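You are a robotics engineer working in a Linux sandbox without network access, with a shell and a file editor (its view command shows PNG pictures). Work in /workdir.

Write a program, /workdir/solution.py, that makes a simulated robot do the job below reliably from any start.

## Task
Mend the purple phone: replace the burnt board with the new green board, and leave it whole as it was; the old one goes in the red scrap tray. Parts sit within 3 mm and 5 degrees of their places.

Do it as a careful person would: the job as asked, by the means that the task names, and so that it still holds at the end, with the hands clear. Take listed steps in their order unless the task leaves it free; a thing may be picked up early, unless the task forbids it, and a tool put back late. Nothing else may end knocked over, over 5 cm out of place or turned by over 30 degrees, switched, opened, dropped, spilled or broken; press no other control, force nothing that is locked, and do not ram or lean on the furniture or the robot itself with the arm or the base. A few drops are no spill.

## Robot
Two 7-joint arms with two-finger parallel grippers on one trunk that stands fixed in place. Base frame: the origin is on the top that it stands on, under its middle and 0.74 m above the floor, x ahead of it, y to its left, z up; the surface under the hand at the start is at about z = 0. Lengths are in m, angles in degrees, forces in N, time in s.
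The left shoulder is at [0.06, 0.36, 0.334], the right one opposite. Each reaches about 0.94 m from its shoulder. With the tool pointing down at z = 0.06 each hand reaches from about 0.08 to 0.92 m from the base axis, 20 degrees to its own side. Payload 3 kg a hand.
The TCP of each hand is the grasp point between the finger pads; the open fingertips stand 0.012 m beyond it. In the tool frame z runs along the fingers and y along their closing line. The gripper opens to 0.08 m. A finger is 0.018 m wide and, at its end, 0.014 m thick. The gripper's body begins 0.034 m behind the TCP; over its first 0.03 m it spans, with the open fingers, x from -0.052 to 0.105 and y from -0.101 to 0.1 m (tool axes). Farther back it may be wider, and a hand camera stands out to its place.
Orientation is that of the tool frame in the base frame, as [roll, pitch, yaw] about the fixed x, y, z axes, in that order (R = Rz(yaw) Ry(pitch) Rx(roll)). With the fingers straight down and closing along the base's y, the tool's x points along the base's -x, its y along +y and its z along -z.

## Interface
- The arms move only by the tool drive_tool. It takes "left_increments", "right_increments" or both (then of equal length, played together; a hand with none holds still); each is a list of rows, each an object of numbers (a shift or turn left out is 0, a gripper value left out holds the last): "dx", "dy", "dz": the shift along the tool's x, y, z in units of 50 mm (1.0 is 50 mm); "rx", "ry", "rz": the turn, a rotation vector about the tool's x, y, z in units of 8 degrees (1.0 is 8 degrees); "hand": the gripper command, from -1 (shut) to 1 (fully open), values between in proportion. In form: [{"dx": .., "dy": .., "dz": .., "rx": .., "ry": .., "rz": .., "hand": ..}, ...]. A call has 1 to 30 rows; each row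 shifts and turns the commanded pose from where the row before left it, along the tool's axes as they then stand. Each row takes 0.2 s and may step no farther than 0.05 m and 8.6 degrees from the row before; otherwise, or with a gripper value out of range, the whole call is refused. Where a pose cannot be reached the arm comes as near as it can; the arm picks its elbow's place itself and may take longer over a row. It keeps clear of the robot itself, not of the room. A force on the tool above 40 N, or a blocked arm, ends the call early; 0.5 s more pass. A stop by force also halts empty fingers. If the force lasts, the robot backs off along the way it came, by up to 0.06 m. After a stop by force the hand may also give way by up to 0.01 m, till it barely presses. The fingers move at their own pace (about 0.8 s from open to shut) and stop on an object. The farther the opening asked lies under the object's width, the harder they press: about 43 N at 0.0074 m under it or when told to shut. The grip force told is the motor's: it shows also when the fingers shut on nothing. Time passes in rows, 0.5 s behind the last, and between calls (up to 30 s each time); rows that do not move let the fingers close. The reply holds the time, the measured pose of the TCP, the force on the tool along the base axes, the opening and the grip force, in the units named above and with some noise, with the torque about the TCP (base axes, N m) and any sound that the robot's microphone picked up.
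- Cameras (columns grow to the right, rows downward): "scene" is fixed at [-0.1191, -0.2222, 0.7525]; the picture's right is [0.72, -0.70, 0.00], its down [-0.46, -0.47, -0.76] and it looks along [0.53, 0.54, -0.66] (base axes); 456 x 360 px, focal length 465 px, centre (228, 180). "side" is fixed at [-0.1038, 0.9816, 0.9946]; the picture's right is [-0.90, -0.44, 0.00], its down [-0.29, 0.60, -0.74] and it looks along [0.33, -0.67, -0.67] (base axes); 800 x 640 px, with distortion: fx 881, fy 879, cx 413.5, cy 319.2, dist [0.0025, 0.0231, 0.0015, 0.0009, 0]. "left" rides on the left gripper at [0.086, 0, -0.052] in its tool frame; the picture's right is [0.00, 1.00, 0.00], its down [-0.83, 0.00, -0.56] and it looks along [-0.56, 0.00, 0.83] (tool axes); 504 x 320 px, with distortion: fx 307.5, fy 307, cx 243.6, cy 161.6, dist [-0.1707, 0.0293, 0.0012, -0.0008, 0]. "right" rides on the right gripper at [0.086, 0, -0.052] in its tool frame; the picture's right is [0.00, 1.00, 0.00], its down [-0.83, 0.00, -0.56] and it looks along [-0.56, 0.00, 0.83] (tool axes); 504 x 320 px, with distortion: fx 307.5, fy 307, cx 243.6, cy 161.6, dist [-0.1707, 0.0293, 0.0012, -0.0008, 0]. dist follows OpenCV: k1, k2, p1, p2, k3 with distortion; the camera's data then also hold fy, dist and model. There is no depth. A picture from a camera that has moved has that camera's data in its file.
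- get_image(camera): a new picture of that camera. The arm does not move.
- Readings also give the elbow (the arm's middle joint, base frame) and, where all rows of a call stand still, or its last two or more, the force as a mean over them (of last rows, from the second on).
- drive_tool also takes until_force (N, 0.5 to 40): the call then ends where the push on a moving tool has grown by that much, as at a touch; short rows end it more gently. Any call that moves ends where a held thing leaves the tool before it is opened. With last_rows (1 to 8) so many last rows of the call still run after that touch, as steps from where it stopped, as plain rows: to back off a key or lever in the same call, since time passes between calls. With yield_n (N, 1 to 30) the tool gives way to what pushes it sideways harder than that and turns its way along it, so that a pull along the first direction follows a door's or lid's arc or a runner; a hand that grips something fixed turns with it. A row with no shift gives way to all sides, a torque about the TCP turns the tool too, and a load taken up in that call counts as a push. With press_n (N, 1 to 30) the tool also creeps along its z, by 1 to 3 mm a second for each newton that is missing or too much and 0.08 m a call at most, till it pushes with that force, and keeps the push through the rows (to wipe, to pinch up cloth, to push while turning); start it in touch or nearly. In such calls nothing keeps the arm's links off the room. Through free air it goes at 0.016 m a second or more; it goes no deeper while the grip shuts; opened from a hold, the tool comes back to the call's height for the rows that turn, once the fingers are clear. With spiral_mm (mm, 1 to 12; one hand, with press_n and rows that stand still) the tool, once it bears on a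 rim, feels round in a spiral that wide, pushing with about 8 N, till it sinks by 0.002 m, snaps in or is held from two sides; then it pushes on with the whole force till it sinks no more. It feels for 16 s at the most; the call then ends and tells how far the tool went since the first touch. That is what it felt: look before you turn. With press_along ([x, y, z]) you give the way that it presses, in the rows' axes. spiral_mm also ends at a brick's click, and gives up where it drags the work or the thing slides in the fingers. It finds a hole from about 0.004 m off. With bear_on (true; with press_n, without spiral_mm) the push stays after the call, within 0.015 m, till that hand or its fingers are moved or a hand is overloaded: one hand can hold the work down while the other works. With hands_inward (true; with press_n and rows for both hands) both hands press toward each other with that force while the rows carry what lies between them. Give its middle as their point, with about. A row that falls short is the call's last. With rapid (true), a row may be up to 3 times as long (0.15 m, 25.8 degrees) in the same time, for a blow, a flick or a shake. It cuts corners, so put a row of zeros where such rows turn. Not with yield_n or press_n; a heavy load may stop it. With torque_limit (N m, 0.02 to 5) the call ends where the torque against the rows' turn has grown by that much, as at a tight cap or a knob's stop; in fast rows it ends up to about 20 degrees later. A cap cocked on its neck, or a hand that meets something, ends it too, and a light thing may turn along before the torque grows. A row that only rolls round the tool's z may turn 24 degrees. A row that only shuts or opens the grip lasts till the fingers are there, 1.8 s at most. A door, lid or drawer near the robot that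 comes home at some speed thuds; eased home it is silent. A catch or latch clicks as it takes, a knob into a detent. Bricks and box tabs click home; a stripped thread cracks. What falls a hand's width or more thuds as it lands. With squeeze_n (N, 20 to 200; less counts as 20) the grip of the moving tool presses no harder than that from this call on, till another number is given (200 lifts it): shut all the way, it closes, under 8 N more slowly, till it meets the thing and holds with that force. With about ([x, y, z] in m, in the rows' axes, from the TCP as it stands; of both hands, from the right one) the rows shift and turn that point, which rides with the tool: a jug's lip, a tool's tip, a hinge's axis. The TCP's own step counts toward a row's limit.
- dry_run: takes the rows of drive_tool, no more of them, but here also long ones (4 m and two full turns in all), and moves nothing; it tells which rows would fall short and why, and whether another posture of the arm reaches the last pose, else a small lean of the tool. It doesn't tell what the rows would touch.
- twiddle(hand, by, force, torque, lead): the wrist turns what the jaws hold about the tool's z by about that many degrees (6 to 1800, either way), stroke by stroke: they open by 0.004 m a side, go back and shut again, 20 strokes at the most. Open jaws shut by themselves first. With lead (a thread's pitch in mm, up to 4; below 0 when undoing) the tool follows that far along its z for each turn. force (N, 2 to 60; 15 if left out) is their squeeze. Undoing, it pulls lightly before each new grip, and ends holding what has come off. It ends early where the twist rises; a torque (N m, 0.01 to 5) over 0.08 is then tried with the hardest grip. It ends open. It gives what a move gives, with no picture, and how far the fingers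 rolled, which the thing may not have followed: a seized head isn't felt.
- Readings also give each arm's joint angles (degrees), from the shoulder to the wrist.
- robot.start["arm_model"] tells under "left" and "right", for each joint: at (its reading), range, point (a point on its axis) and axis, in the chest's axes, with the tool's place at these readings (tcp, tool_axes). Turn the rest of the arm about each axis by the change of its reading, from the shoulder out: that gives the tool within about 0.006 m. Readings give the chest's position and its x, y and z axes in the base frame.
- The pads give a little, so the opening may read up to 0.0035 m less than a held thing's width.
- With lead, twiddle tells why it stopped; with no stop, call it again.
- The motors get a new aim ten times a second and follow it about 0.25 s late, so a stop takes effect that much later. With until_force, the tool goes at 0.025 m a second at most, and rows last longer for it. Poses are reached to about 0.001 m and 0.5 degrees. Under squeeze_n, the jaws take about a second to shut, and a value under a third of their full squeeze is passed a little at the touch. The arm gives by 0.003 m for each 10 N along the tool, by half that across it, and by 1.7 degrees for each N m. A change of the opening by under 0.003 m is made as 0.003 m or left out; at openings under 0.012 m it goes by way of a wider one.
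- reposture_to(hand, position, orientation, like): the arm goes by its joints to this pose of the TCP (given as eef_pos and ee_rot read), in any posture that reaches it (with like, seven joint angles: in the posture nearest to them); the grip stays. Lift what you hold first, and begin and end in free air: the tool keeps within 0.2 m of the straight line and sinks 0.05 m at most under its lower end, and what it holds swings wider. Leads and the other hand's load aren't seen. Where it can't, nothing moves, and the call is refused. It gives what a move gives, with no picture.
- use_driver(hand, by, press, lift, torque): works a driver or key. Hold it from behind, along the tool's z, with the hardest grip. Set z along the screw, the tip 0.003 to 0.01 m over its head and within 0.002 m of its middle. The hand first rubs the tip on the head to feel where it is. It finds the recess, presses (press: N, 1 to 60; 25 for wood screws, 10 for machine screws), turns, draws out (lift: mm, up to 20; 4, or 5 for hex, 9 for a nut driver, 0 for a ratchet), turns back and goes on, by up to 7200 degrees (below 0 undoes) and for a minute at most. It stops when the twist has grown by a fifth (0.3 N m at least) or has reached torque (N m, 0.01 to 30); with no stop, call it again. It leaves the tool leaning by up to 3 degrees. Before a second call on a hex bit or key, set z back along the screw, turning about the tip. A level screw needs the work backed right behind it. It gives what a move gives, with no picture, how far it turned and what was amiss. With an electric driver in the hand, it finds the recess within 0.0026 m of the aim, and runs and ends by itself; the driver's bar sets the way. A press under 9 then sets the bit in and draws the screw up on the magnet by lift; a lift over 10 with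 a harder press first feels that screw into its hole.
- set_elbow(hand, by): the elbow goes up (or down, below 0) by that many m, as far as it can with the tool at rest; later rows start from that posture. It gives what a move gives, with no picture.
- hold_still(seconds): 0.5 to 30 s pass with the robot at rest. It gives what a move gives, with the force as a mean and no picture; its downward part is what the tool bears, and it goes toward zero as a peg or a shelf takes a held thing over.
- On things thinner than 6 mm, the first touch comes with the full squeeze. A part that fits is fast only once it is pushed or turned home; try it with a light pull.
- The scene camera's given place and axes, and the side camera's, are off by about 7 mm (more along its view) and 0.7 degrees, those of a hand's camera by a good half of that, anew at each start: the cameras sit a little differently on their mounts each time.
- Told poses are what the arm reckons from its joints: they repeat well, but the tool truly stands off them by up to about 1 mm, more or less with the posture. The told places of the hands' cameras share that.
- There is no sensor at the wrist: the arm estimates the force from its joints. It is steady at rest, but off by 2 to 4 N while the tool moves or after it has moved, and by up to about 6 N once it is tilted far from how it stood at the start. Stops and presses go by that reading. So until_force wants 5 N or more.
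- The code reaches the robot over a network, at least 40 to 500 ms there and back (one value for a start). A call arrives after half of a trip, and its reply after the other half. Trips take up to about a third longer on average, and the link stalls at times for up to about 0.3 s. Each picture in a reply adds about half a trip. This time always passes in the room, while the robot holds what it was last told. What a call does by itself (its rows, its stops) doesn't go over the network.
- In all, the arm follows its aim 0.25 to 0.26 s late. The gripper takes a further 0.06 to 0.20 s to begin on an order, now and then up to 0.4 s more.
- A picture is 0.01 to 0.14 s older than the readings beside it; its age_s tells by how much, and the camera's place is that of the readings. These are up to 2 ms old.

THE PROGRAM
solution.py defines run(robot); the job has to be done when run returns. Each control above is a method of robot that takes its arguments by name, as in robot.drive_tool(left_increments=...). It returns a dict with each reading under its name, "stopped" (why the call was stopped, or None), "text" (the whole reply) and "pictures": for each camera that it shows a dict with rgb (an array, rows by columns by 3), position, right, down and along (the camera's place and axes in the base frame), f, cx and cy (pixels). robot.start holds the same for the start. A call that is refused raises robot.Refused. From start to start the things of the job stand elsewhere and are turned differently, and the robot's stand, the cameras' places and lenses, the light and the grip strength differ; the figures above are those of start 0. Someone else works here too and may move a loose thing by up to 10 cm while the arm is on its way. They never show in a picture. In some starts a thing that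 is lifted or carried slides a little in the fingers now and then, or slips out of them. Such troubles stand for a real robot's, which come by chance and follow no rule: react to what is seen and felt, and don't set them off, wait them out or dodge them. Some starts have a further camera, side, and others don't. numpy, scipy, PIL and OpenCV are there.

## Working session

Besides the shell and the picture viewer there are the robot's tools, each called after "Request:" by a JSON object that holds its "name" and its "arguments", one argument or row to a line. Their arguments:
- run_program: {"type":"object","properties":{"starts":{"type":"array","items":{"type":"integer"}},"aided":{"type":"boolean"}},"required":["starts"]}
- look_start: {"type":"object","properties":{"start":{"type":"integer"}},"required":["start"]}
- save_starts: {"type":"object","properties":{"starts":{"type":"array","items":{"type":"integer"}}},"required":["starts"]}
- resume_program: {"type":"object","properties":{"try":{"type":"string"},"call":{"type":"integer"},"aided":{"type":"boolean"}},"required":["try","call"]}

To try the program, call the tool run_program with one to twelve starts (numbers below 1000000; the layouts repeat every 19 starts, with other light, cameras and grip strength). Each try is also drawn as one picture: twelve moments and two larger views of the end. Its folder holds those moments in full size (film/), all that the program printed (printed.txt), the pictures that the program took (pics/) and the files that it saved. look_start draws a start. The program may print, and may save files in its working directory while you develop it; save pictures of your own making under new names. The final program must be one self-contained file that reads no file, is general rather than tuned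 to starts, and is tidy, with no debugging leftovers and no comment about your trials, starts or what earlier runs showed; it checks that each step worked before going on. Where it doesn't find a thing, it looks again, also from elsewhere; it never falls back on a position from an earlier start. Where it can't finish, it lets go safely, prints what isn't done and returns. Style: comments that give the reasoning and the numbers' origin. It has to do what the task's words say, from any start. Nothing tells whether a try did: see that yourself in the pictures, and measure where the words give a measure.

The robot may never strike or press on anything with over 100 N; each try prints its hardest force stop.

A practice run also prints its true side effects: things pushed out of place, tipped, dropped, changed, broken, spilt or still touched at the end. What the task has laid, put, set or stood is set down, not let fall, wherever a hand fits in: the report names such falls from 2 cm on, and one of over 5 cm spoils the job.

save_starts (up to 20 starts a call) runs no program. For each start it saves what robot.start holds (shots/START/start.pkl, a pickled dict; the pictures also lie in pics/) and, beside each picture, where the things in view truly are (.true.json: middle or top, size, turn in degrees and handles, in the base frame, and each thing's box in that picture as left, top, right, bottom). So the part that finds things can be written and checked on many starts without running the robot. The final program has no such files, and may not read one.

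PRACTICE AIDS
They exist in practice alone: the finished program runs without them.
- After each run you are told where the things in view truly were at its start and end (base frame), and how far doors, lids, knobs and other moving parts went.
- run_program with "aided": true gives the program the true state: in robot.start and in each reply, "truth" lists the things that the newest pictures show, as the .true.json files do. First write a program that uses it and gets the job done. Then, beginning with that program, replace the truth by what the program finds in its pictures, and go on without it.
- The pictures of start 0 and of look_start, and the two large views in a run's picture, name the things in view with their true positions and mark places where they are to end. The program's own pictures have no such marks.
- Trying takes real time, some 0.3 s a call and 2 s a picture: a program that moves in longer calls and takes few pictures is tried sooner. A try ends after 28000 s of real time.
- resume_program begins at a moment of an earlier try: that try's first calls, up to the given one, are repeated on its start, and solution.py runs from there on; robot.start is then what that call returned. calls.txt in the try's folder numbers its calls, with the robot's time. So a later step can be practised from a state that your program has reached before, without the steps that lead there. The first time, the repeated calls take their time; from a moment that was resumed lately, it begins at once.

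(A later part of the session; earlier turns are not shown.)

```bash
cd /workdir; python3 - <<'E'
import re,glob
for d in sorted(glob.glob('runs/015_*')):
    print(d)
    for l in open(d+'/printed.txt'):
        l=l.rstrip()
        if l.startswith('grip'): print('  ',l.split('|')[0],l.split('gap')[1][:40],end='')
        elif 'LOAD' in l:
            m=re.findall(r'(-?[\d.]+):\[(-?\d+), (-?\d+), (-?\d+)\]',l)
            print(' L',l.split(']')[0][8:]+']','max',max(abs(int(x[3])) for x in m),'dz',[x[0] for x in m][-3:],end='\n' if 'LOAD 1' in l else '')
        elif 'REST' in l or 'TOUCH' in l: print(' ',l.split()[0],l.split()[-1],end='')
        elif 'INHAND' in l: print(l[2:],end='')
        elif 'after opening' in l: print(' O',l.split('opening')[1],end='')
        elif 'sounds' in l: print(' S',l.split('sounds')[1])
        elif 'MOVED' in l or 'LOST' in l or 'left the tool' in l or 'reach' in l or 'limit' in l: print('\n  !!',l[:100],l[-110:])
E
```

```text
runs/015_start10
   grip cover   0.0573 38.3 [] L 1 ['pop'] max 11 dz ['0.0', '0.0', '6.1']
   grip aerial   0.0522 37.5 [] L 1 ['pop'] max 6 dz ['0.0', '0.0', '3.9']
   grip battery   0.0429 38.1 [] L 1 ['pop'] max 9 dz ['0.0', '0.0', '3.0']
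   grip speaker   0.0474 38.1 [] L 1 ['pop'] max 3 dz ['0.0', '1.9']
   grip old   0.0448 37.5 [] L 1 [] max 16 dz ['4.6', '5.3', '6.6']
   grip new   0.0448 37.3 [] INHAND new [0.1 0.3] -12.7 -90.0 0  REST 1.3 L -1 ['snap'] max 16 dz ['-0.2', '-0.3', '-1.0'] O  ['snap']  TOUCH -0.5 L -1 [] max 10 dz ['-0.1', '-0.2', '-0.3'] S  []
   grip speaker   0.0474 38.1 [] INHAND speaker [0.2 0. ] -12.9 -90.0 0  REST 0.2 L -1 ['snap'] max 18 dz ['-0.2', '-0.2', '-0.2'] O  ['snap', 'pop']  TOUCH -0.4 L -1 [] max 32 dz ['-0.2', '-0.2', '-0.2'] S  []
  TOUCH -0.2 L -1 [] max 33 dz ['-0.1', '-0.2', '-0.2'] S  []
  TOUCH -0.4 L -1 [] max 34 dz ['-0.2', '-0.2', '-0.2'] S  []

  !! MOVED battery [0.409, -0.145, 0.003] MOVED battery [0.409, -0.145, 0.003]

  !! MOVED battery [0.407, -0.223, 0.003] MOVED battery [0.407, -0.223, 0.003]
   grip battery   0.0429 38.1 [] INHAND battery [-0.2  0.4] -12.9 -90.0 1  REST 0.7 L -1 ['snap'] max 20 dz ['-0.3', '-0.4', '-1.1'] O  ['snap']  TOUCH 0.0 L -1 [] max 9 dz ['0.0', '-0.1', '-0.1'] S  []
   grip aerial   0.0522 38.6 [] INHAND aerial [-0.3  0.1] -13.6 -90.0 0  REST 6.2 O  []  TOUCH 4.1 L -1 ['snap'] max 13 dz ['-2.9', '-3.0', '-4.2'] S  ['snap']
   grip cover   0.0573 37.3 [] INHAND cover [0.5 0.1] -13.9 -90.0 0  REST 1.7 L -1 [] max 24 dz ['-0.3', '-0.4', '-0.5'] O  []  TOUCH 0.8 L -1 ['snap'] max 16 dz ['-0.4', '-0.5', '-1.5'] S  ['snap']
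runs/015_start11
   grip cover   0.0571 38.7 [] L 1 ['pop'] max 12 dz ['0.0', '0.0', '5.5']
   grip aerial   0.0523 39.3 [] L 1 ['pop'] max 6 dz ['0.0', '0.0', '3.6']
   grip battery   0.0428 39.1 [] L 1 ['pop'] max 15 dz ['0.0', '0.0', '6.5']
   grip speaker   0.047 38.7 [] L 1 ['pop'] max 7 dz ['0.0', '0.0', '3.7']
   grip old   0.0451 38.6 [] L 1 ['pop'] max 11 dz ['0.1', '0.1', '4.3']

  !! MOVED new [0.245, 0.229, 0.016] MOVED new [0.245, 0.229, 0.016]

  !! MOVED new [0.245, 0.23, 0.016] MOVED new [0.245, 0.23, 0.016]

  !! MOVED new [0.245, 0.231, 0.016] MOVED new [0.245, 0.231, 0.016]
   grip new   0.0451 37.9 [] INHAND new [-35.6 181.3] -43.1 -94.0 0  REST 0.6 L -1 [] max 26 dz ['-0.7', '-0.7', '-0.7'] O  []  TOUCH -2.6 L -1 [] max 34 dz ['-3.3', '-3.3', '-3.3']
  !! SHORT [0.2718 0.0463 0.0446] | t 239.2 [0.2747, 0.0489, 0.0438] [179.7, 0.3, -179.9] F [1.2, 1.7, -1 opped in row 4 (right hand): the force on the tool passed its limit at 40 N (the readings are from after the']
 S  []
  TOUCH -3.1 L -1 [] max 32 dz ['-2.7', '-2.7', '-2.7']
  !! SHORT [0.2713 0.0472 0.0468] | t 256.0 [0.2732, 0.0495, 0.0437] [-179.9, -0.1, 180.0] F [-0.5, 0.4,  opped in row 4 (right hand): the force on the tool passed its limit at 40 N (the readings are from after the']
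 S  []
  TOUCH -3.1 L -1 [] max 34 dz ['-2.8', '-2.8', '-2.8'] S  []
   grip speaker   0.0473 39.3 [] INHAND speaker [-0.4 -0.1] -13.0 -90.0 0  REST 1.3 L -1 [] max 26 dz ['-0.9', '-0.9', '-0.9'] O  []  TOUCH 0.1 L -1 [] max 34 dz ['-0.2', '-0.2', '-0.2'] S  []
  TOUCH -0.1 L -1 [] max 32 dz ['-0.2', '-0.2', '-0.2'] S  []
  TOUCH 0.0 L -1 [] max 33 dz ['-0.2', '-0.2', '-0.2'] S  []
   grip battery   0.0426 39.0 [] INHAND battery [ 0.8 -0.8] -13.4 -90.0 0  REST 5.9 O  []  TOUCH 5.9 L -1 [] max 33 dz ['-0.6', '-0.6', '-0.6'] S  []
  TOUCH 5.7 L -1 [] max 35 dz ['-0.2', '-0.3', '-0.4'] S  []
  TOUCH 5.8 L -1 [] max 34 dz ['-0.5', '-0.5', '-0.5'] S  []
   grip aerial   0.0523 38.8 [] INHAND aerial [ 0.  -0.4] -12.8 -90.0 0  REST 1.3 L -1 ['snap'] max 11 dz ['-0.1', '-0.2', '-1.2'] O  ['snap']  TOUCH 0.3 L -1 [] max 12 dz ['-0.1', '-0.1', '-0.1'] S  []
   grip cover   0.0573 39.1 [] INHAND cover [-0.4  0.2] -13.7 -90.0 1  REST 1.4 L -1 [] max 25 dz ['-0.3', '-0.3', '-0.3'] O  []  TOUCH 0.9 L -1 ['snap'] max 19 dz ['-0.4', '-0.5', '-1.4'] S  ['snap']
runs/015_start18
   grip cover   0.0574 28.6 [] L 1 ['pop'] max 15 dz ['0.0', '0.0', '7.5']
   grip aerial   0.0521 29.4 [] L 1 ['pop'] max 2 dz ['0.0', '2.7']
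   grip battery   0.0429 28.9 [] L 1 ['pop'] max 16 dz ['0.0', '0.0', '7.4']
   grip speaker   0.0472 28.8 [] L 1 ['pop'] max 6 dz ['0.0', '0.0', '3.6']
   grip old   0.0449 29.0 [] L 1 [] max 14 dz ['4.1', '4.9', '6.5']
   grip new   0.0449 28.5 [] INHAND new [-0.2  0. ] -13.1 -90.0 1  REST 1.6 L -1 ['snap'] max 10 dz ['-0.2', '-0.3', '-1.2'] O  ['snap']  TOUCH -0.4 L -1 [] max 12 dz ['-0.2', '-0.2', '-0.3'] S  []
   grip speaker   0.0472 29.3 [] INHAND speaker [-0.8 -0.3] -13.1 -90.0 0  REST 1.5 L -1 [] max 25 dz ['-1.3', '-1.3', '-1.3'] O  []  TOUCH -0.3 L -1 ['snap'] max 12 dz ['-0.1', '-0.1', '-0.1'] S  ['snap']
   grip battery   0.0429 28.8 [] INHAND battery [ 0.9 -0.2] -12.9 -90.0 1  REST 1.3 L -1 ['snap'] max 18 dz ['0.1', '0.0', '-0.9'] O  ['snap']  TOUCH 0.1 L -1 [] max 8 dz ['0.0', '0.0', '0.0'] S  []
   grip aerial   0.0525 28.8 [] INHAND aerial [0.5 0.2] -12.3 -91.0 0  REST 5.3 O  []  TOUCH 1.3 L -1 ['snap'] max 13 dz ['-0.3', '-0.4', '-1.4'] S  ['snap']
   grip cover   0.0574 28.9 [] INHAND cover [-1.1 -0.4] -13.1 -90.0 0  REST 0.8 L -1 ['snap'] max 20 dz ['-0.1', '-0.2', '-1.2'] O  ['snap']  TOUCH -0.5 L -1 [] max 12 dz ['-0.1', '-0.1', '-0.2'] S  []
runs/015_start19
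   grip cover   0.0572 32.0 [] L 1 ['pop'] max 12 dz ['0.0', '0.0', '5.9']
   grip aerial   0.0522 32.0 [] L 1 ['pop'] max 8 dz ['0.0', '0.0', '3.3']
   grip battery   0.0428 32.3 [] L 1 ['pop'] max 14 dz ['0.1', '0.1', '5.6']
   grip speaker   0.0472 31.8 [] L 1 ['pop'] max 3 dz ['0.0', '2.6']
   grip old   0.045 31.7 [] L 1 [] max 15 dz ['3.6', '5.2', '6.3']
   grip new   0.045 32.2 [] INHAND new [ 0.6 -0.1] -12.9 -90.0 0  REST 0.9
  !! SHORT [0.2728 0.099  0.0353] | t 164.2 [0.2732, 0.1004, 0.0448] [-179.9, 0.1, -179.9] F [-1.5, -3.0, opped in row 1 (right hand): the force on the tool passed its limit at 40 N (the readings are from after the']
 L -1 [] max 17 dz ['-0.3', '-0.4', '-0.1'] O  []  TOUCH 1.1 L -1 ['snap'] max 25 dz ['-1.2', '-1.2', '-1.7'] S  ['snap']
   grip speaker   0.0472 31.3 [] INHAND speaker [-0.5 -0.2] -13.1 -90.0 0  REST 4.5 O  ['snap']  TOUCH 0.7 L -1 [] max 10 dz ['-0.8', '-0.8', '-0.8'] S  []
   grip battery   0.0428 31.5 [] INHAND battery [-0.1 -0.3] -12.9 -90.0 0  REST 1.7 L -1 ['snap'] max 17 dz ['-0.3', '-0.2', '-1.5'] O  ['snap']  TOUCH 0.5 L -1 [] max 11 dz ['0.0', '0.0', '-0.1'] S  []
   grip aerial   0.0522 32.1 [] INHAND aerial [-0.3  0.1] -13.7 -90.0 0  REST 5.8 O  []  TOUCH 1.9 L -1 ['snap'] max 14 dz ['-0.4', '-0.5', '-1.2'] S  ['snap', 'pop', 'pop']
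  TOUCH 1.5 L -1 ['snap'] max 13 dz ['-0.4', '-0.5', '-1.1'] S  ['snap']
   grip cover   0.0572 32.0 [] INHAND cover [-0.5 -0.5] -14.7 -90.0 0  REST 1.7 L -1 ['snap'] max 16 dz ['-0.3', '-0.3', '-1.4'] O  ['snap']  TOUCH 0.0 L -1 [] max 11 dz ['-0.1', '-0.1', '-0.2'] S  []
runs/015_start23
   grip cover   0.0575 29.8 [] L 1 ['pop'] max 15 dz ['0.1', '0.1', '5.8']
   grip aerial   0.0523 30.0 [] L 1 ['pop'] max 6 dz ['0.0', '0.0', '3.2']
   grip battery   0.0429 30.1 [] L 1 ['pop'] max 12 dz ['0.0', '0.0', '5.7']
   grip speaker   0.0473 29.9 [] L 1 ['pop'] max 8 dz ['0.0', '0.0', '5.4']
   grip old   0.0449 29.9 [] L 1 ['pop'] max 14 dz ['2.4', '3.7', '8.9']
runs/015_start3
   grip cover   0.0573 38.1 [] L 1 ['pop'] max 9 dz ['0.0', '0.0', '4.7']
   grip aerial   0.0521 37.9 ['heard: pop'] L 1 [] max 1 dz ['4.9', '5.9', '7.0']
   grip battery   0.0428 38.0 [] L 1 ['pop'] max 9 dz ['0.0', '0.0', '5.6']
   grip speaker   0.0471 37.9 [] L 1 ['pop'] max 6 dz ['0.0', '0.0', '3.9']
   grip old   0.045 37.6 [] L 1 ['pop'] max 9 dz ['0.1', '0.1', '5.5']
   grip new   0.045 37.7 [] INHAND new [-0.7 -0.8] -13.2 -90.0 0  REST 1.7 L -1 ['snap'] max 19 dz ['-0.3', '-0.3', '-1.4'] O  ['snap']  TOUCH -0.1 L -1 [] max 8 dz ['0.0', '-0.1', '-0.1'] S  []
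   grip speaker   0.0471 38.0 [] INHAND speaker [-0.4 -0.3] -13.7 -90.0 0  REST 1.9 L -1 ['snap'] max 25 dz ['-1.3', '-1.3', '-1.3'] O  ['snap']  TOUCH 0.2 L -1 [] max 13 dz ['0.0', '0.0', '-0.1'] S  []
   grip battery   0.0428 38.6 [] INHAND battery [-0.7 -1.1] -14.5 -90.0 1  REST 2.0 L -1 ['snap'] max 19 dz ['-0.4', '-0.5', '-1.4'] O  ['snap']  TOUCH 0.4 L -1 [] max 12 dz ['-0.1', '-0.1', '-0.1'] S  []
   grip aerial   0.0521 38.0 [] INHAND aerial [ 0.7 -0.3] -12.3 -90.0 0  REST 1.1 L -1 ['snap'] max 14 dz ['-0.2', '-0.3', '-1.1'] O  ['snap']  TOUCH 0.5 L -1 [] max 12 dz ['-0.1', '-0.1', '-0.1'] S  []
   grip cover   0.0573 37.6 [] INHAND cover [ 1.6 -0.9] -13.9 -90.0 0  REST 1.5 L -1 ['snap'] max 12 dz ['-0.2', '-0.3', '-1.5'] O  ['snap']  TOUCH 0.0 L -1 [] max 12 dz ['0.0', '-0.1', '-0.1'] S  []
runs/015_start5
   grip cover   0.0573 37.9 [] L 1 ['pop'] max 9 dz ['0.0', '0.0', '5.3']
   grip aerial   0.052 37.7 [] L 1 ['pop'] max 6 dz ['0.0', '0.0', '4.6']
   grip battery   0.0428 38.4 [] L 1 ['pop'] max 14 dz ['0.0', '0.0', '6.5']
   grip speaker   0.0473 37.8 [] L 1 ['pop'] max 7 dz ['0.0', '0.0', '4.7']
   grip old   0.0449 38.0 [] L 1 ['pop'] max 9 dz ['0.1', '0.1', '4.5']
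   grip new   0.045 38.1 [] INHAND new [0.4 0.3] -14.2 -91.0 4  REST 2.6 L -1 [] max 27 dz ['-2.1', '-2.2', '-2.3'] O  []  TOUCH 1.2 L -1 ['snap'] max 26 dz ['-1.3', '-1.4', '-1.9'] S  ['snap']
   grip speaker   0.0473 38.5 [] INHAND speaker [ 1.3 -0.4] -13.9 -90.0 0  REST 3.5 O  ['snap']  TOUCH 1.5 L -1 [] max 12 dz ['-0.2', '-0.3', '-0.4'] S  []
   grip battery   0.0428 38.1 [] INHAND battery [-0.4  0. ] -13.7 -90.0 0  REST 3.8 O  []  TOUCH 1.8 L -1 ['snap'] max 19 dz ['-0.3', '-0.4', '-1.5'] S  ['snap']
   grip aerial   0.0524 37.9 [] INHAND aerial [-0.4  0.3] -13.4 -90.0 0  REST 1.7 L -1 ['snap', 'snap'] max 26 dz ['-0.4', '-0.4', '-1.5'] O  ['snap', 'snap']  TOUCH 0.6 L -1 [] max 12 dz ['0.0', '-0.1', '-0.2'] S  []
   grip cover   0.0573 37.4 [] INHAND cover [ 0.2 -0.2] -12.8 -90.0 0  REST 0.6 L -1 ['snap'] max 20 dz ['-0.2', '-0.3', '-0.4'] O  ['snap']  TOUCH -0.2 L -1 [] max 11 dz ['-0.1', '-0.1', '-0.2'] S  []
runs/015_start7
   grip cover   0.0572 37.1 [] L 1 ['pop'] max 9 dz ['0.0', '0.0', '5.0']
   grip aerial   0.0522 37.0 [] L 1 ['pop'] max 9 dz ['0.0', '0.1', '5.1']
   grip battery   0.0428 36.8 [] L 1 ['pop'] max 11 dz ['0.0', '0.0', '6.2']
   grip speaker   0.0472 37.3 [] L 1 ['pop'] max 3 dz ['0.0', '2.1']
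   grip old   0.045 37.1 [] L 1 ['pop'] max 10 dz ['0.0', '0.0', '4.4']
   grip new   0.0446 37.0 [] INHAND new [-0.3 -0.1] -13.3 -90.0 0  REST 1.9 L -1 ['snap'] max 10 dz ['-0.2', '-0.2', '-1.4'] O  ['snap']  TOUCH -0.4 L -1 [] max 9 dz ['0.0', '0.0', '-0.1'] S  []
   grip speaker   0.0472 36.6 [] INHAND speaker [0.2 0.4] -13.7 -90.0 0  REST 1.5 L -1 ['snap'] max 6 dz ['-0.1', '-0.2', '-1.0'] O  ['snap']  TOUCH 0.0 L -1 [] max 12 dz ['0.0', '0.0', '-0.1'] S  []
   grip battery   0.0428 36.7 [] INHAND battery [0.  0.1] -13.0 -90.0 0  REST 2.1 L -1 ['snap'] max 20 dz ['-0.4', '-0.4', '-1.6'] O  ['snap']  TOUCH 0.2 L -1 [] max 8 dz ['-0.1', '-0.1', '-0.1'] S  []
   grip aerial   0.0522 37.1 [] INHAND aerial [ 0.7 -0.1] -12.9 -90.0 0  REST 5.3 O  []  TOUCH 1.4 L -1 ['snap'] max 14 dz ['-0.4', '-0.4', '-1.6'] S  ['snap']
   grip cover   0.0572 36.9 [] INHAND cover [-1.4  0.9] -14.0 -90.0 0  REST 1.4 L -1 ['snap'] max 14 dz ['-0.2', '-0.3', '-1.3'] O  ['snap']  TOUCH -0.3 L -1 [] max 10 dz ['0.0', '-0.1', '-0.1'] S  []
```

View /workdir/runs/015_start11/film.png

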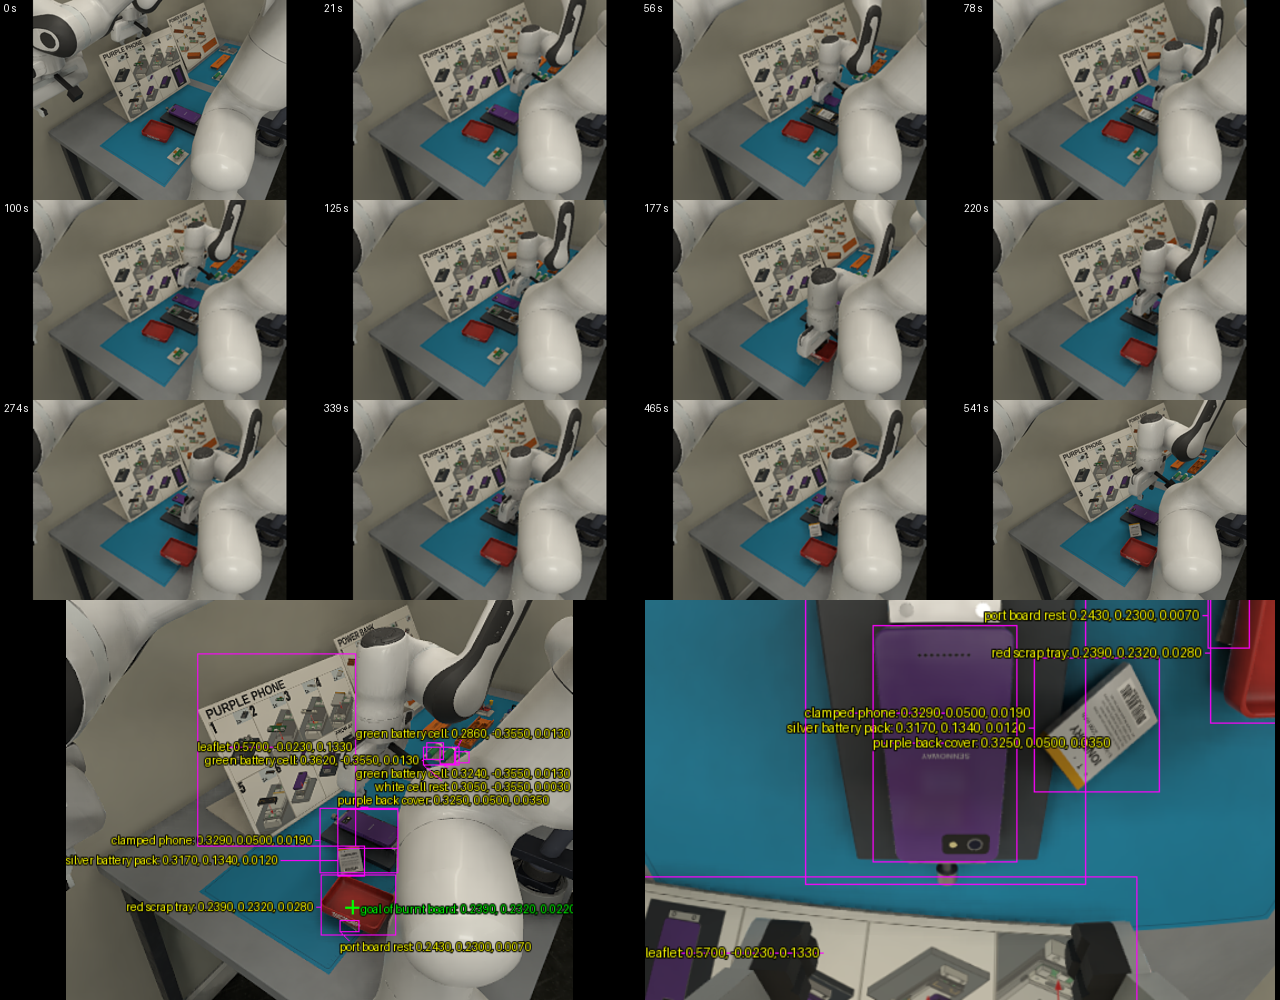

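```bash
cd /workdir; ls; ls dev runs; cat dev/base.py
```

```text
__pycache__
dev
pics
runs
shots
solution.py
start0
tmp
dev:
base.py
e1.py
e10.py
e11.py
e12.py
e13.py
e2.py
e3.py
e4.py
e5.py
e6.py
e7.py
e8.py
e9.py
lib.py
mont.py
mounts.py
vis.py
zoom.py

runs:
002_start0
003_start0
004_start0
005_start0
006_start0
007_start0
008_start0
009_start0
010_start0
011_start0
012_start1
012_start16
013_start16
014_start16
015_start10
015_start11
015_start18
015_start19
015_start23
015_start3
015_start5
015_start7
import numpy as np, cv2, pickle, json
from scipy.spatial.transform import Rotation

def turn(axis, degrees): return Rotation.from_euler(axis, degrees, degrees=True).as_matrix()
def down(yaw=0., pitch=0.): return turn('z', yaw) @ turn('y', pitch) @ np.diag([-1., 1., -1.])
UP = np.array([0, 0, 1.])

class Trouble(Exception): pass

class Hand:
    def __init__(s, robot, name):
        s.robot, s.name, s.sounds = robot, name, []
        s.note(robot.start if 'time' in robot.start else robot.hold_still(seconds=0.5))
        s.aim, s.aim_R = s.p, s.R
        s.n = 0
    def note(s, r):
        s.reply = r
        s.p = np.array(r[s.name+'_eef_pos'])
        s.R = Rotation.from_euler('xyz', r[s.name+'_ee_rot'], degrees=True).as_matrix()
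        s.force = np.array(r[s.name+'_force'])
        s.gap = r[s.name+'_finger_gap']
        s.listen(r)
    def listen(s, r):
        for l in r['text'].split('\n'):
            if l.startswith('heard:'): s.sounds += [w.strip() for w in l[6:].split(',')]
    def say(s, tag):
        r = s.reply; n = s.name
        extra = [l[:110] for l in r['text'].split('\n') if not l.startswith(('left_', 'right_', 'chest', 'time', 'right joints', 'left joints', 'stops so'))]
        print(tag, '| t', r['time'], r[n+'_eef_pos'], r[n+'_ee_rot'], 'F', r[n+'_force'], 'gap', r[n+'_finger_gap'], r[n+'_grip_force'], extra)
    def drive(s, rows, **kw):
        r = s.robot.drive_tool(**{s.name+'_increments': rows}, **kw)
        s.note(r)
        return r
    def move(s, p, R=None, step=0.03, gap=None, trust=0.5, **kw):
        p = np.array(p, float); R = s.aim_R if R is None else R
        spin = Rotation.from_matrix(s.aim_R.T @ R).as_rotvec(degrees=True)
        n = int(np.clip(np.ceil(max(np.linalg.norm(p-s.aim)/step, np.linalg.norm(spin)/7)), 1, 30))
        rows = []
        for i in range(n):
            axes = s.aim_R @ Rotation.from_rotvec(spin*i/n, degrees=True).as_matrix()
            rows.append(dict(zip(('dx','dy','dz','rx','ry','rz'), map(float, np.r_[axes.T @ (p-s.aim)/n/0.05, spin/n/8]))))
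        if gap is not None: rows[0]['hand'] = min(gap/0.04-1, 1.)
        r = s.drive(rows, **kw)
        if r['stopped'] or np.linalg.norm(s.p-p) > 0.003 and trust:
            s.aim, s.aim_R = s.p, s.R
            s.say('SHORT %s' % np.round(p, 4))
            return False
        s.aim = p + trust*(s.p-p)
        s.aim_R = Rotation.from_rotvec(trust*Rotation.from_matrix(s.R @ R.T).as_rotvec()).as_matrix() @ R
        return True
    def grip(s, gap, **kw):
        s.drive([{'hand': min(gap/0.04-1, 1.)}], **kw)
    def sink(s, p, R, steps, **kw):
        for h in steps:
            ok = s.move(p + h*UP, R, step=0.004, trust=0.8, **kw)
            e = (s.p - p - h*UP)*1000; a = Rotation.from_matrix(s.R @ R.T).as_rotvec(degrees=True)
            print('   sink h %.1f err %s rot %s' % (h*1000, np.round(e, 1), np.round(a, 2)))
            if not ok: return False
        return True
    def pic(s, tag, cam=None):
        cam = cam or s.name
        r = s.robot.get_image(camera=cam); s.listen(r)
        s.n += 1
        tag = '%03d_%s' % (s.n, tag)
        cv2.imwrite('%s.png' % tag, r['pictures'][cam]['rgb'][:, :, ::-1])
        r['reading'] = {k: v for k, v in s.reply.items() if k not in ('pictures', 'truth')}
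        pickle.dump(r, open('%s.pkl' % tag, 'wb'))
        s.truth = {t['name']: t for t in r.get('truth', [])}
        return r
    def tr(s, name):
        for k, t in s.truth.items():
            if name in k: return t
    def show(s, *names):
        for n in names:
            t = s.tr(n)
            print('    T', n, t and (t['centre'], t['yaw'], t.get('tilt'), t.get('foot_top_z')))
    def load(s, sign, limit, sound, step=0.0012):
        f0 = s.force.copy(); z0 = s.p[2]; s.sounds = []
        log = []
        for i in range(25):
            f = s.force - f0
            s.move(s.aim + np.r_[f[:2]*0.00015, sign*step], trust=0)
            f = s.force - f0
            log.append('%.1f:%s' % ((s.p[2]-z0)*1000, np.round(f).astype(int).tolist()))
            if sound in s.sounds or abs(f[2]) > limit or sign*(s.p[2]-z0) > 0.006 or s.reply['stopped']: break
        print('   LOAD', sign, s.sounds, ' '.join(log))
```

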